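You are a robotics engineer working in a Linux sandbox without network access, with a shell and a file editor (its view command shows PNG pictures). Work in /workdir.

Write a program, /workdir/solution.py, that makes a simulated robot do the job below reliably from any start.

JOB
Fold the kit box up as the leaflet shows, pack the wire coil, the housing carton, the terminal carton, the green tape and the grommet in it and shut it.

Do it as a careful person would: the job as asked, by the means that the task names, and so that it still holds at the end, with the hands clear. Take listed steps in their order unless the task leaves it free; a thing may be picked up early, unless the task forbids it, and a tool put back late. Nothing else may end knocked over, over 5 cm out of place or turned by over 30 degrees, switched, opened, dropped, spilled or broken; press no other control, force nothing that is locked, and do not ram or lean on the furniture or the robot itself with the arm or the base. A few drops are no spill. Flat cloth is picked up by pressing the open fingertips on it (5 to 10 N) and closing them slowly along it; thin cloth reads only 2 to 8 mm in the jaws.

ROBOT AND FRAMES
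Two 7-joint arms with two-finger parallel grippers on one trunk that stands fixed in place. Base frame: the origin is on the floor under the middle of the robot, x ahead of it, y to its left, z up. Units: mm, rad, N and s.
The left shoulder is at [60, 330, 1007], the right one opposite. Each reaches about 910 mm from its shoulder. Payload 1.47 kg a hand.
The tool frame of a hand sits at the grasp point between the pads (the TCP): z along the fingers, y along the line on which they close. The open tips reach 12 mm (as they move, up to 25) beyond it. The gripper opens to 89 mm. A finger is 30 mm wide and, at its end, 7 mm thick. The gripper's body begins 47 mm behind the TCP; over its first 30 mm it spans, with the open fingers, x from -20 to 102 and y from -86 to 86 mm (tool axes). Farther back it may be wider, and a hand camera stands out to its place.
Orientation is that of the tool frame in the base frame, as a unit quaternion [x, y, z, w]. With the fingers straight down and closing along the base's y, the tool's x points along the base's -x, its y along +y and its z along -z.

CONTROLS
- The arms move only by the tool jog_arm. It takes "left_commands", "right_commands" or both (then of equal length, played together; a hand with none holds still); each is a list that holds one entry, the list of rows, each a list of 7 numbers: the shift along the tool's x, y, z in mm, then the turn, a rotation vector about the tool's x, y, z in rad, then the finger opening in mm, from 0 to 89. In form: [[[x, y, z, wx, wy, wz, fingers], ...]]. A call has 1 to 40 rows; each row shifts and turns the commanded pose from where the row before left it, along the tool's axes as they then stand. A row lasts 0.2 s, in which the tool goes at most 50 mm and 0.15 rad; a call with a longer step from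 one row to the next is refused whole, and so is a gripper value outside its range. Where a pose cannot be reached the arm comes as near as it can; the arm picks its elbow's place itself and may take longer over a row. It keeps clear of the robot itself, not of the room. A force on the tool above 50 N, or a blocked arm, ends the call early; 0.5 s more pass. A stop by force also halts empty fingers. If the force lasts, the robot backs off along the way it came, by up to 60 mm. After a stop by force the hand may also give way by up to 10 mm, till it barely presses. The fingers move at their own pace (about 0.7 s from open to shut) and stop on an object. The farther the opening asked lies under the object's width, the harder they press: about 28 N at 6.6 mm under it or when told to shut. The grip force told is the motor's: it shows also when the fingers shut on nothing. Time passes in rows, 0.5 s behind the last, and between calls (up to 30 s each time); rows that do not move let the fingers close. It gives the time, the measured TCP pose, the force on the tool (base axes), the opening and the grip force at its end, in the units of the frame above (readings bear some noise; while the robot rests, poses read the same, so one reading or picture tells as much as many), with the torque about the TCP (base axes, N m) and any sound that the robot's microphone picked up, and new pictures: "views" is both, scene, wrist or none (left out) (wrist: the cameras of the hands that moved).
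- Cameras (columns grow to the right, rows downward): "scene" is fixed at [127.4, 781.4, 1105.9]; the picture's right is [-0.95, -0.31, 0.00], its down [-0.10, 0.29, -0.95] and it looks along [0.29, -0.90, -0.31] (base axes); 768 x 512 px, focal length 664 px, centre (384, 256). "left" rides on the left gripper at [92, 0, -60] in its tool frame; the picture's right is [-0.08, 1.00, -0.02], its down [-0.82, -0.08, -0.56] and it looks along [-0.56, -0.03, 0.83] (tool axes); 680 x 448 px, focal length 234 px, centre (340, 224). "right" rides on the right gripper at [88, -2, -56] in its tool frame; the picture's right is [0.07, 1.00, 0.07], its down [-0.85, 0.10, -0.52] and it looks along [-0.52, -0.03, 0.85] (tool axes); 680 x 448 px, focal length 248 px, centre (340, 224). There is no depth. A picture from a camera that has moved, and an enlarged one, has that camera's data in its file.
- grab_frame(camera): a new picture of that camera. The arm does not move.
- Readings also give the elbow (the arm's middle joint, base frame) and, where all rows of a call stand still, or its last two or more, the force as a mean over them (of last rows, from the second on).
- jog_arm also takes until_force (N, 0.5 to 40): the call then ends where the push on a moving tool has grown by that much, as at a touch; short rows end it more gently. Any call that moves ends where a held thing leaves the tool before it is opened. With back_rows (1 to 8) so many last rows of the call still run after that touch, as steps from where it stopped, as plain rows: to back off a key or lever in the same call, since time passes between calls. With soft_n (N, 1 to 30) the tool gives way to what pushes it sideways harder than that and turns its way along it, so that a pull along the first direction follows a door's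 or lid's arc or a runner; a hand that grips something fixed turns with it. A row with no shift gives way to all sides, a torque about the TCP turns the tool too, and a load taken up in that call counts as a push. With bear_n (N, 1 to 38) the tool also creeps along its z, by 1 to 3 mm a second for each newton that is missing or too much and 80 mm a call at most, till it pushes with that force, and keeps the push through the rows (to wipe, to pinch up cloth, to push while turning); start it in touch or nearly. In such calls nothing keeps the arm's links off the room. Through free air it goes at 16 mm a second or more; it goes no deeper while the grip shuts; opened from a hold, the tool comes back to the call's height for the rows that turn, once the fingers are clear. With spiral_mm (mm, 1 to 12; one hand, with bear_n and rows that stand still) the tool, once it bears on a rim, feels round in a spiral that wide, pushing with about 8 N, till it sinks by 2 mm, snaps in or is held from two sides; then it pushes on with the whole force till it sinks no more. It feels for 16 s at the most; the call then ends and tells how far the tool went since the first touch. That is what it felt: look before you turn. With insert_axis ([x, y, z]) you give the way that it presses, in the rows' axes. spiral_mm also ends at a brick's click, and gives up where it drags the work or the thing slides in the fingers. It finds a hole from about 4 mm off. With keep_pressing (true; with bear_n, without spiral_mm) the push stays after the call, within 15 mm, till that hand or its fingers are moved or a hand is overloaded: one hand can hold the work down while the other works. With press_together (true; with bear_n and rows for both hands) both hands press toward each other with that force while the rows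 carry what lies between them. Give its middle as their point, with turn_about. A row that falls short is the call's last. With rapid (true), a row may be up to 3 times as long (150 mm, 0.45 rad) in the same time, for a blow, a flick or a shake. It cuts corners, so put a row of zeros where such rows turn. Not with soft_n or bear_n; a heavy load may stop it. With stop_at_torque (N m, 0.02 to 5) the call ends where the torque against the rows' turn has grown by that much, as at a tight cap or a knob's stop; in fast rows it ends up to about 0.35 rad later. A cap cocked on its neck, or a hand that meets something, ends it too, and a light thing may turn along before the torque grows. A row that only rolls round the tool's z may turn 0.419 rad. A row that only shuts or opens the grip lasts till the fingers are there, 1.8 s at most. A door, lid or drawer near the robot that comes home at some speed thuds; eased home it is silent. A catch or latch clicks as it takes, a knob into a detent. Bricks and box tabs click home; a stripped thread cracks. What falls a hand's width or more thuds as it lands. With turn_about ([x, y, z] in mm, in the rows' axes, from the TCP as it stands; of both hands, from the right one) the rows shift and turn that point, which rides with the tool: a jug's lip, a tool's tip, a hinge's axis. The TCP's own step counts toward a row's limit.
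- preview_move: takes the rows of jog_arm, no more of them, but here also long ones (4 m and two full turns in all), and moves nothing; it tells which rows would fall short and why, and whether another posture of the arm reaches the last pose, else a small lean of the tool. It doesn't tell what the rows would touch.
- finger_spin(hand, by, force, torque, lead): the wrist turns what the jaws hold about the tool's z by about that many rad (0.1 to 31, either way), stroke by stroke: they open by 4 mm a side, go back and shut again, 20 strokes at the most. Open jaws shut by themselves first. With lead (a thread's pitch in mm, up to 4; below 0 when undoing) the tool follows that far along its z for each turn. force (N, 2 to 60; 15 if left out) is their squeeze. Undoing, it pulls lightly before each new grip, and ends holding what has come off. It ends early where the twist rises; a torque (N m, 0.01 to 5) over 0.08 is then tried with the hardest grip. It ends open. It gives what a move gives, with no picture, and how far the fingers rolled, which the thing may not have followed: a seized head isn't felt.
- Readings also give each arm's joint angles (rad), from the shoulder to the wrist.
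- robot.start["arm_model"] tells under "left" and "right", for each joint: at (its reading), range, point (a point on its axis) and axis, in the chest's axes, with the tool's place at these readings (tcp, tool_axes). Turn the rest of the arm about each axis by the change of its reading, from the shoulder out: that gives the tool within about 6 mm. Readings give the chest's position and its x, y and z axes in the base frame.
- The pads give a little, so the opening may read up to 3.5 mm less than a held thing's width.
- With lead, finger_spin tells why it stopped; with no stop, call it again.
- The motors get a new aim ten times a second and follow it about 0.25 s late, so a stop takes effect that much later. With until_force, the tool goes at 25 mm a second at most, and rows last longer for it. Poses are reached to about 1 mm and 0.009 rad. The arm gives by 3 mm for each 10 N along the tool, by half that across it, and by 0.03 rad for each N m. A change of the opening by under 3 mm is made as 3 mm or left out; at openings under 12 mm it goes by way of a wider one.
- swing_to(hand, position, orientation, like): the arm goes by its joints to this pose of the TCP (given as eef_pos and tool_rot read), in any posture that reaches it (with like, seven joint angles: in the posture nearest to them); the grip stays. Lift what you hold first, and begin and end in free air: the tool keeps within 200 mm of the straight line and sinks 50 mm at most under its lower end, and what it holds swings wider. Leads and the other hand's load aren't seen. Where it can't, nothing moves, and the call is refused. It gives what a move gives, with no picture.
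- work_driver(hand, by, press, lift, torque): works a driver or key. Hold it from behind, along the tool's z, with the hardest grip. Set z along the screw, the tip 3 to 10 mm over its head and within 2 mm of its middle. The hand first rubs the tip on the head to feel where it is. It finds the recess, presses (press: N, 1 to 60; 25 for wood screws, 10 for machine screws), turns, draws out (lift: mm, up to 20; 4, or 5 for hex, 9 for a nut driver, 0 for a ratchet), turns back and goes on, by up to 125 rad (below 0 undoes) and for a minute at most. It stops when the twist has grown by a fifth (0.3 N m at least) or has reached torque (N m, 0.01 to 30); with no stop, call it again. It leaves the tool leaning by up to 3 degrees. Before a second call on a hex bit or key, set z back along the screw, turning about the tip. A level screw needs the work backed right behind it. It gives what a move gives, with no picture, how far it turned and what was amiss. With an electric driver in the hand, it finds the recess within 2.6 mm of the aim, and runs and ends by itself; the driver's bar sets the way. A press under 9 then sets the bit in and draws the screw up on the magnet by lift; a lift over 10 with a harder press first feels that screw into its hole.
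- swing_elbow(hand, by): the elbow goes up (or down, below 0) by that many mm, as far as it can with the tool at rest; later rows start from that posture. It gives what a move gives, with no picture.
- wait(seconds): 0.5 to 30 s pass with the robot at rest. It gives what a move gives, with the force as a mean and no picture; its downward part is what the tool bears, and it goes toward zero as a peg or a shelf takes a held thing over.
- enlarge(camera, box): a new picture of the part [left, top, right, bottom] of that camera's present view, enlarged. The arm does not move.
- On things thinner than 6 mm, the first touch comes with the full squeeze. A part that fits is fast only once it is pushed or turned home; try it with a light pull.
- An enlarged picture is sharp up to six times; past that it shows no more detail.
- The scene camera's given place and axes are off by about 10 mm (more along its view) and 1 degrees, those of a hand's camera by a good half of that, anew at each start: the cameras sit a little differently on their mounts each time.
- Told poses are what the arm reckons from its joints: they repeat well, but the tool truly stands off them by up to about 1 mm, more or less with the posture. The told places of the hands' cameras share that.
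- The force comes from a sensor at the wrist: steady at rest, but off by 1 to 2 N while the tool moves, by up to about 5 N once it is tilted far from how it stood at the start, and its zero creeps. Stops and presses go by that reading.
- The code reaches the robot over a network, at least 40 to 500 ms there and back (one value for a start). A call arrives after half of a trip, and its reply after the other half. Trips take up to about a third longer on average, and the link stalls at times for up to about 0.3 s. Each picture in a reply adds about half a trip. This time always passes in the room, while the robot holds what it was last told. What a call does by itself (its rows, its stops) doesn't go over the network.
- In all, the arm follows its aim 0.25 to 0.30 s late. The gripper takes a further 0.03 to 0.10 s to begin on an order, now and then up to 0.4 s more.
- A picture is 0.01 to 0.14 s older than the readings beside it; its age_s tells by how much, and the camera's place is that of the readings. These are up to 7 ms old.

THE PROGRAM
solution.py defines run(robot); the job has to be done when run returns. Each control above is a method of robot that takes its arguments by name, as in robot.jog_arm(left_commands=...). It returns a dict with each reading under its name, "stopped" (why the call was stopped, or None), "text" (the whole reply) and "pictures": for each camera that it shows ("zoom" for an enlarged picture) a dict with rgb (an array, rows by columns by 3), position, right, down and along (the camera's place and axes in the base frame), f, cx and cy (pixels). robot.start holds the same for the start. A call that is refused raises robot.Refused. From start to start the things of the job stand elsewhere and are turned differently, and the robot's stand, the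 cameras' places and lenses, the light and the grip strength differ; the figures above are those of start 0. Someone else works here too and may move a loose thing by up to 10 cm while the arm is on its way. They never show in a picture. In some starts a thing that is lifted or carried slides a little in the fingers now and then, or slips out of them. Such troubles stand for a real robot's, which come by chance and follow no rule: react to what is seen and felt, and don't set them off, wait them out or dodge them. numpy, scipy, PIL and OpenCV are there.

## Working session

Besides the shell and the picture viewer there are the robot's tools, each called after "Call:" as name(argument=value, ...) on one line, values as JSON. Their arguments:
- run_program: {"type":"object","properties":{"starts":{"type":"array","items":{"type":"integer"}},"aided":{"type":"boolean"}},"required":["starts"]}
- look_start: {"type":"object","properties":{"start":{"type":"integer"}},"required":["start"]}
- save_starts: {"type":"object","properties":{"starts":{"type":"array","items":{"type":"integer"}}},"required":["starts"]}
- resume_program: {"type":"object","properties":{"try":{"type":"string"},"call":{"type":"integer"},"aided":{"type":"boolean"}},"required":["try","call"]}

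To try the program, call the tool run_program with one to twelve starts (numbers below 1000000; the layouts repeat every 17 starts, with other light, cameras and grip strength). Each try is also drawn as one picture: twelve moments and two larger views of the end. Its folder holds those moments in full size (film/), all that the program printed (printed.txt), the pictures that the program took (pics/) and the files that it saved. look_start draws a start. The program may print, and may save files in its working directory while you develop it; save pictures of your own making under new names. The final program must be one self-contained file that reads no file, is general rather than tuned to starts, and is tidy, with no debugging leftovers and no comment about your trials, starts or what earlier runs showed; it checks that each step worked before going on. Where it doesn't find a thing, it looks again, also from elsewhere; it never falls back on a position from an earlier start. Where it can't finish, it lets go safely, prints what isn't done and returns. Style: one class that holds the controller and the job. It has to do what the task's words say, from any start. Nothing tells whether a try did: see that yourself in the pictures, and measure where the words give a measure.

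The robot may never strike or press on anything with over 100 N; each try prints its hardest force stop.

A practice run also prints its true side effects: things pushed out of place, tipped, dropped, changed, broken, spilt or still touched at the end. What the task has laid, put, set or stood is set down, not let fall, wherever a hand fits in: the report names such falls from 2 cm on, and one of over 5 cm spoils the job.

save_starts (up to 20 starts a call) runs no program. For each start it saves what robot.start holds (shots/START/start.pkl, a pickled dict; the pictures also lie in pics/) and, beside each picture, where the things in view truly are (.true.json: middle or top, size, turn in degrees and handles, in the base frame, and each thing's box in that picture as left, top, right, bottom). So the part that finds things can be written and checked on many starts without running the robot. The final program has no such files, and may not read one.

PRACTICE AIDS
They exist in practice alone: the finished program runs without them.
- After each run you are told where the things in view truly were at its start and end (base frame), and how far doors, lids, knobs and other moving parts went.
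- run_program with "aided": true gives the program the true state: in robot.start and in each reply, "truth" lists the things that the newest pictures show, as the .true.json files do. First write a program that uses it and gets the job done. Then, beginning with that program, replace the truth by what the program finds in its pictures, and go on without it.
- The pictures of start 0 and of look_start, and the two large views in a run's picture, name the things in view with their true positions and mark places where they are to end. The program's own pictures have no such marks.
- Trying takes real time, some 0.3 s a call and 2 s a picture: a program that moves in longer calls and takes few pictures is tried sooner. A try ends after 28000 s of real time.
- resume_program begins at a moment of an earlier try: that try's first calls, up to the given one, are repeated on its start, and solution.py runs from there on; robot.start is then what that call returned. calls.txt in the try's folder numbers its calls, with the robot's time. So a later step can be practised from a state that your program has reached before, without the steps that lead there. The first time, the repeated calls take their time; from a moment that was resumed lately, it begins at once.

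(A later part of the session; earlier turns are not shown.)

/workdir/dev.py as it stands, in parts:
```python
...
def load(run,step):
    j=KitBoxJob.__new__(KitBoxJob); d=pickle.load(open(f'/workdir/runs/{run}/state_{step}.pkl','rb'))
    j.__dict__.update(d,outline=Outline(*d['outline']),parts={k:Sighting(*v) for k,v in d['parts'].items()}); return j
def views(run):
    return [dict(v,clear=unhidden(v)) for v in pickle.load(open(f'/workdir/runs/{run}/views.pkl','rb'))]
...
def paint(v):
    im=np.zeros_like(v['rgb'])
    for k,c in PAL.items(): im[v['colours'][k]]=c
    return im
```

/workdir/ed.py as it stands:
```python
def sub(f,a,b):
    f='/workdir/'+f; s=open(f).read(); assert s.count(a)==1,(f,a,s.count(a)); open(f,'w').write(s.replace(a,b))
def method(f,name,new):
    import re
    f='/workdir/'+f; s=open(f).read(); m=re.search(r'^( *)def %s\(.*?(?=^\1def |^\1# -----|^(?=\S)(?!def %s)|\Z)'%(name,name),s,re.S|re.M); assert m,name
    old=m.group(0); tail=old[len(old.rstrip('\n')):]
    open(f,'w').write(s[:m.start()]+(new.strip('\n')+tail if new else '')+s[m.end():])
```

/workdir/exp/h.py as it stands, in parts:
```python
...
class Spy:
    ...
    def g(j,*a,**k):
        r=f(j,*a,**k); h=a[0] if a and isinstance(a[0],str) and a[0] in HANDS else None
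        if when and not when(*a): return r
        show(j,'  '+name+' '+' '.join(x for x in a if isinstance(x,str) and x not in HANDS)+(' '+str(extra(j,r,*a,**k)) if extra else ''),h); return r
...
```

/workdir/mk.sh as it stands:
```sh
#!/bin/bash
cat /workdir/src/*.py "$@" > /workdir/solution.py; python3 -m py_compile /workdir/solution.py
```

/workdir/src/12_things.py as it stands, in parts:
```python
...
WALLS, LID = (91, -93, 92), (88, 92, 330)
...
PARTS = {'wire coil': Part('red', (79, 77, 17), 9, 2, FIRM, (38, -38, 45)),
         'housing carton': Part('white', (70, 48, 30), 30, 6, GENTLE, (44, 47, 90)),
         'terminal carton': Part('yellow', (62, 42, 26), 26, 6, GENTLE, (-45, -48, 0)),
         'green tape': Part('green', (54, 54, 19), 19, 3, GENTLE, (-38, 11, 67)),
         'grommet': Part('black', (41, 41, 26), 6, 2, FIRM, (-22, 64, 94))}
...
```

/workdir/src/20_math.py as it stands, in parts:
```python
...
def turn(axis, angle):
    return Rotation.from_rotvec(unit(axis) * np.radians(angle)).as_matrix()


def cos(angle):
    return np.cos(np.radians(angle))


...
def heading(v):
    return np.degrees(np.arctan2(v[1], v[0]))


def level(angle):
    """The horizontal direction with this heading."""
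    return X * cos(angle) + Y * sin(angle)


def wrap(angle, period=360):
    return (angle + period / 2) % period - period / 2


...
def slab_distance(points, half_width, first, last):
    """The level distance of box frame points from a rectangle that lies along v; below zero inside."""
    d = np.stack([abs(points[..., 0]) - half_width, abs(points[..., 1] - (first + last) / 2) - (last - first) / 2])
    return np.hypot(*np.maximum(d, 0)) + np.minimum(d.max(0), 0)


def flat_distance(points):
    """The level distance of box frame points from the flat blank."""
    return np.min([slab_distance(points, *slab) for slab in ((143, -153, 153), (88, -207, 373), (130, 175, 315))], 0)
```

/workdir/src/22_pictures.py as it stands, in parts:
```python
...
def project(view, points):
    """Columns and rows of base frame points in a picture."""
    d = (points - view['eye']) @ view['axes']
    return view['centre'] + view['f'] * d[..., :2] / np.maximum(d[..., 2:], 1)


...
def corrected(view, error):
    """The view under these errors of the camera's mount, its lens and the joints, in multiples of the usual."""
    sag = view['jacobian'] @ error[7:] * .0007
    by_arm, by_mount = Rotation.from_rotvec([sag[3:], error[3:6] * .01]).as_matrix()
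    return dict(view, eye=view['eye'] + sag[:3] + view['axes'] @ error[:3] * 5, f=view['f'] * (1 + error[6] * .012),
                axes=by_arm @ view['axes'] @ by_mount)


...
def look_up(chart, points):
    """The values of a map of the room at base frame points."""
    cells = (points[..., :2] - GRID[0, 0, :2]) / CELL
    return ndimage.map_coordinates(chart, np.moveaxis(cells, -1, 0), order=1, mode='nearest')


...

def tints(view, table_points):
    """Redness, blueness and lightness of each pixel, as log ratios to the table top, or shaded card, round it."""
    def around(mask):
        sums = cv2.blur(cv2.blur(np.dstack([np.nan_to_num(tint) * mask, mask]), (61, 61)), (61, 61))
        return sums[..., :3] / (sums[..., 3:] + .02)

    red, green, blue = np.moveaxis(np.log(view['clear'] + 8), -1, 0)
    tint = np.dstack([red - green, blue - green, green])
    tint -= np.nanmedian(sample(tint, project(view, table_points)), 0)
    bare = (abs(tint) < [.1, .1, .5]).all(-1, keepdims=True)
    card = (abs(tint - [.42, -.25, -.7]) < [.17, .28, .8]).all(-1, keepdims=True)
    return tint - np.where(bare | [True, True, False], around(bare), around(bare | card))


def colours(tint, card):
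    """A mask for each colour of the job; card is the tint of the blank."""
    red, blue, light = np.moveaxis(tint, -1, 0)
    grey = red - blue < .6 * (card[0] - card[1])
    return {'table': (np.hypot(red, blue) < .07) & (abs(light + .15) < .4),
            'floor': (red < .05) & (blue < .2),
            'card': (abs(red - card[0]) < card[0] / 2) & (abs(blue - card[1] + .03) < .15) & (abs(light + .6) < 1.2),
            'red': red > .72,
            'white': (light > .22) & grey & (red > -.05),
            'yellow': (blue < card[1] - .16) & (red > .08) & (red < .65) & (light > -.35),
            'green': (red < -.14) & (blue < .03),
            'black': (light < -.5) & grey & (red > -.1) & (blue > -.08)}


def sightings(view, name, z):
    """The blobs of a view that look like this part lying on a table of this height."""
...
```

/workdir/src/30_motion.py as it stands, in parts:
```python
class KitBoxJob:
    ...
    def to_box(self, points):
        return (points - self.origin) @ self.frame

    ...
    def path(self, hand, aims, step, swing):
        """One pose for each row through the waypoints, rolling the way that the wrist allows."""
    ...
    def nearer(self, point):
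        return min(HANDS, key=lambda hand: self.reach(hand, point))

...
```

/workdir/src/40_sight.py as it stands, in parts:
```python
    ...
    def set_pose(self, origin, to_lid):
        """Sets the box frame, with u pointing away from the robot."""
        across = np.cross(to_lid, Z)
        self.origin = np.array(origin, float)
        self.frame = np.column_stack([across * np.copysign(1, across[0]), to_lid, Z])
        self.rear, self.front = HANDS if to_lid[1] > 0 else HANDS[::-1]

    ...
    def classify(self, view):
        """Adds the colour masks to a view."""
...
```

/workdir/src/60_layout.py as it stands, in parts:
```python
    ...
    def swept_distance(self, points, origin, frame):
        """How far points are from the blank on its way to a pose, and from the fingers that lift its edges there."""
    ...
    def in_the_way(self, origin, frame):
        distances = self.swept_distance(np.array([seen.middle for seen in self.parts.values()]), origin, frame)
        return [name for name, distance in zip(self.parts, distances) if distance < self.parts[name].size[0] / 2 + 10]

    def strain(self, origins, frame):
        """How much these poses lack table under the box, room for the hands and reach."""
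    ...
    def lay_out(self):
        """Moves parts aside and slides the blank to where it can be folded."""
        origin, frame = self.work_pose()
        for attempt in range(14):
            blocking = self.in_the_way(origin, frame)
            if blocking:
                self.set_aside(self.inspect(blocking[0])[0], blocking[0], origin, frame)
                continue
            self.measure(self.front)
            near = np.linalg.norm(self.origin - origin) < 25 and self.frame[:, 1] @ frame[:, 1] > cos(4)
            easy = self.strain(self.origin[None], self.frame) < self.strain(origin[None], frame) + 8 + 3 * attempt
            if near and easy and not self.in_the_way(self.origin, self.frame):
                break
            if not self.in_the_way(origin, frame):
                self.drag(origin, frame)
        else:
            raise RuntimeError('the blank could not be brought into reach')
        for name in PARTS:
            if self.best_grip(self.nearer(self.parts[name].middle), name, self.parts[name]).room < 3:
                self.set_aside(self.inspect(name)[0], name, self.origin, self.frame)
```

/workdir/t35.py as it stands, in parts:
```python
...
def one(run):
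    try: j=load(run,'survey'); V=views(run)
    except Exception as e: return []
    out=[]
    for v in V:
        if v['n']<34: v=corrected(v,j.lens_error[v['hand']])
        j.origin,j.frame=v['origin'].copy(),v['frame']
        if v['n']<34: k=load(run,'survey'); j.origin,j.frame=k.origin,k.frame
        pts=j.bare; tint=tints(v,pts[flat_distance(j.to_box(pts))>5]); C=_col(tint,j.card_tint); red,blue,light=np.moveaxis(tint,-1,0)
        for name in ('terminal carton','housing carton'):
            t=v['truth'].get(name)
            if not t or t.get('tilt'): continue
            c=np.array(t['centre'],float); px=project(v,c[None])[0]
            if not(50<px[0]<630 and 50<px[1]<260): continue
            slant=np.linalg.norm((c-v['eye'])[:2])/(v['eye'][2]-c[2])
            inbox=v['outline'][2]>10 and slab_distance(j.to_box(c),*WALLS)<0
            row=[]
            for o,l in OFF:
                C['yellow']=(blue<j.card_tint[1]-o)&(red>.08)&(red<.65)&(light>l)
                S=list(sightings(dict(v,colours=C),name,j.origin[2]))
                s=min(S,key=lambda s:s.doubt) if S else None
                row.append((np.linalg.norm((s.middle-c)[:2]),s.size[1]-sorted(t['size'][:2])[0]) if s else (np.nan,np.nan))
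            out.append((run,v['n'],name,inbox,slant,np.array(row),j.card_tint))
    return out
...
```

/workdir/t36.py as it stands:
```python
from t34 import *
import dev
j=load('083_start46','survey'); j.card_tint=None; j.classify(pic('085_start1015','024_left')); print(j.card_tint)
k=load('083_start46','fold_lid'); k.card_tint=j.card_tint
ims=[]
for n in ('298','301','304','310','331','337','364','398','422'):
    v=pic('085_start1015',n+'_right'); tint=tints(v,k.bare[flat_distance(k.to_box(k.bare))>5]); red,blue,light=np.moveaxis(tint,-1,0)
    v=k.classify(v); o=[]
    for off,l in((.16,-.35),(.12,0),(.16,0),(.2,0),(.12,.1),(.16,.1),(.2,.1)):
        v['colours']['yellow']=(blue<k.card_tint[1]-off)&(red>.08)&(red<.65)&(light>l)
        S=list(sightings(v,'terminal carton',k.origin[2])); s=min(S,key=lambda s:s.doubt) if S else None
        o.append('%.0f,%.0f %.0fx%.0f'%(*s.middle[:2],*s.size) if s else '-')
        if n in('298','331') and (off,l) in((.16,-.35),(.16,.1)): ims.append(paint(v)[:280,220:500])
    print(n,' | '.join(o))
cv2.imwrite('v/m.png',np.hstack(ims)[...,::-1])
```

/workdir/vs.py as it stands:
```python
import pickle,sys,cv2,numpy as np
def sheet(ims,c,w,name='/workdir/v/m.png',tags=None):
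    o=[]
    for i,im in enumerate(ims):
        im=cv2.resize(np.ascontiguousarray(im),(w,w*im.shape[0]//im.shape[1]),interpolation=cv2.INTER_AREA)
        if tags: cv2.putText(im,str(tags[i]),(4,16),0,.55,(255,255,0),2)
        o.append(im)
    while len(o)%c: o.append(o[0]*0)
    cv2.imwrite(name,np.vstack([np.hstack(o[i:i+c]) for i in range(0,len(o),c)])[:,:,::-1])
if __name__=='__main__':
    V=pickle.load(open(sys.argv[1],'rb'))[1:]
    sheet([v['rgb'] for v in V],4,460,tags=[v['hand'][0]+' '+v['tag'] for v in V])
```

```bash
cd /workdir && cat > e1.py <<'E'
from ed import *
f='src/22_pictures.py'
sub(f,'''def tints(view, table_points):
    """Redness, blueness and lightness of each pixel, as log ratios to the table top, or shaded card, round it."""
    def around(mask):
        sums = cv2.blur(cv2.blur(np.dstack([np.nan_to_num(tint) * mask, mask]), (61, 61)), (61, 61))
        return sums[..., :3] / (sums[..., 3:] + .02)

''','''def around(tint, mask, otherwise=0):
    """The mean tint of the masked pixels round each pixel, or another tint where there are none."""
    sums = cv2.blur(cv2.blur(np.dstack([np.nan_to_num(tint) * mask, mask]), (61, 61)), (61, 61))
    return (sums[..., :3] + .02 * otherwise) / (sums[..., 3:] + .02)


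def brown(tint):
    return (abs(tint - [.42, -.25, -.7]) < [.17, .28, .8]).all(-1, keepdims=True)


def tints(view, table_points):
    """Redness, blueness and lightness of each pixel, as log ratios to the table top, or shaded card, round it."""
''')
sub(f,'''    card = (abs(tint - [.42, -.25, -.7]) < [.17, .28, .8]).all(-1, keepdims=True)
    return tint - np.where(bare | [True, True, False], around(bare), around(bare | card))
''','''    return tint - np.where(bare | [True, True, False], around(tint, bare), around(tint, bare | brown(tint)))
''')
sub(f,'''    grey = red''','''    redder, bluer, _ = np.moveaxis(tint - around(tint, brown(tint), card), -1, 0)
    grey = red''')
sub(f,"(abs(red - card[0]) < card[0] / 2) & (abs(blue - card[1] + .03) < .15)","(abs(redder) < card[0] / 2) & (abs(bluer + .01) < .15)")
sub(f,"(blue < card[1] - .16) & (red > .08) & (red < .65) & (light > -.35)","(bluer < -.14) & (red > .08) & (red < .65) & (light > 0)")
E
PYTHONPATH=/workdir python3 e1.py
sed -i "s/^OFF=.*/OFF=[(.09,0),(.12,0),(.14,0),(.16,0),(.2,0),(.14,-.1),(.14,.06)]/; s/C\['yellow'\]=(blue<j.card_tint\[1\]-o)/C['yellow']=(bl<-o)/; s/red,blue,light=np.moveaxis(tint,-1,0)/&; bl=blue-around(tint,brown(tint),j.card_tint)[...,1]/" t35.py
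sed -i "s/for off,l in.*/for off,l in((.09,0),(.12,0),(.14,0),(.16,0),(.2,0)):/; s/(blue<k.card_tint\[1\]-off)/(blue-around(tint,brown(tint),k.card_tint)[...,1]<-off)/; s/if n in('298','331') and (off,l) in.*: ims/if n in('298','331','364','422') and off==.14: ims/" t36.py
python3 t36.py; python3 t35.py | tail -9
```

```text
[ 0.33 -0.14 -0.03]
298 425,-177 60x41 | 425,-177 60x41 | 425,-177 60x41 | 425,-177 60x41 | 425,-177 60x41
301 424,-175 60x42 | 424,-175 60x42 | 424,-175 60x42 | 424,-175 60x42 | 424,-175 60x42
304 425,-177 60x41 | 425,-177 60x41 | 425,-177 60x41 | 425,-177 60x41 | 425,-177 60x41
310 424,-177 60x41 | 424,-177 60x41 | 424,-177 60x41 | 424,-177 60x41 | 424,-177 60x41
331 425,-171 60x42 | 425,-171 60x42 | 425,-171 60x42 | 425,-171 60x42 | 425,-171 60x42
337 425,-170 61x42 | 425,-170 61x42 | 425,-170 61x42 | 425,-170 61x42 | 425,-170 61x42
364 426,-166 62x43 | 426,-166 62x43 | 426,-166 62x43 | 426,-166 62x43 | 426,-166 62x43
398 426,-162 62x43 | 426,-162 62x43 | 426,-162 62x43 | 426,-162 62x43 | 426,-162 62x43
422 - | - | - | - | -
[(0.09, 0), (0.12, 0), (0.14, 0), (0.16, 0), (0.2, 0), (0.14, -0.1), (0.14, 0.06)]
term out 0.35 79 miss [ 7  8  9  9 12  9  9] wrong [0 0 0 0 0 0 0] >2.5 [4 4 5 6 7 4 5] dw [ 0.5  0.4  0.3  0.1 -0.   0.7 -0.1]
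term out 1.3 73 miss [12 15 15 17 22 13 15] wrong [0 0 0 0 0 0 0] >2.5 [29 30 30 30 28 32 29] dw [ 0.3 -0.4 -0.6 -1.2 -2.  -0.5 -0.9]
term in 0.35 125 miss [4 4 4 4 4 4 4] wrong [0 0 0 0 0 0 0] >2.5 [2 2 2 2 2 1 2] dw [3.1 2.9 2.9 2.9 2.8 3.6 2.6]
term in 1.3 40 miss [12 12 12 12 12 12 12] wrong [0 0 0 0 0 0 0] >2.5 [12 12 12 12 12 12 12] dw [4.2 4.  3.8 3.7 3.6 5.4 3.3]
hous out 0.35 101 miss [0 0 0 0 0 0 0] wrong [0 0 0 0 0 0 0] >2.5 [7 7 7 7 7 7 7] dw [0.2 0.2 0.2 0.2 0.2 0.2 0.2]
hous out 1.3 29 miss [2 2 2 2 2 2 2] wrong [0 0 0 0 0 0 0] >2.5 [18 18 18 18 18 18 18] dw [1.1 1.1 1.1 1.1 1.1 1.1 1.1]
hous in 0.35 157 miss [13 13 13 13 13 13 13] wrong [0 0 0 0 0 0 0] >2.5 [10 10 10 10 10 10 10] dw [2.6 2.6 2.6 2.6 2.6 2.6 2.6]
hous in 1.3 14 miss [5 5 5 5 5 5 5] wrong [0 0 0 0 0 0 0] >2.5 [3 3 3 3 3 3 3] dw [6.6 6.6 6.6 6.6 6.6 6.6 6.6]
```

View /workdir/v/m.png

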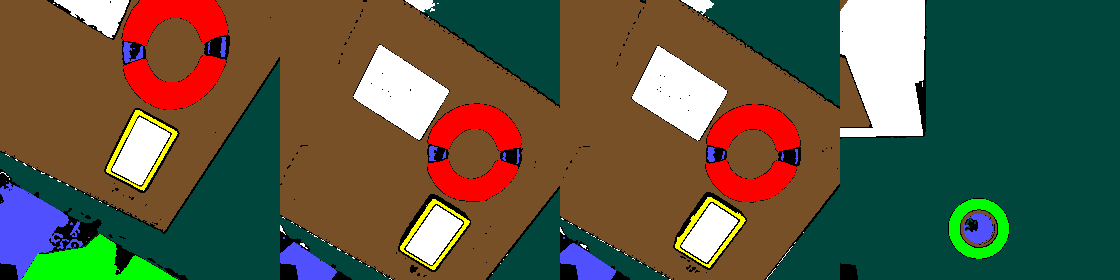

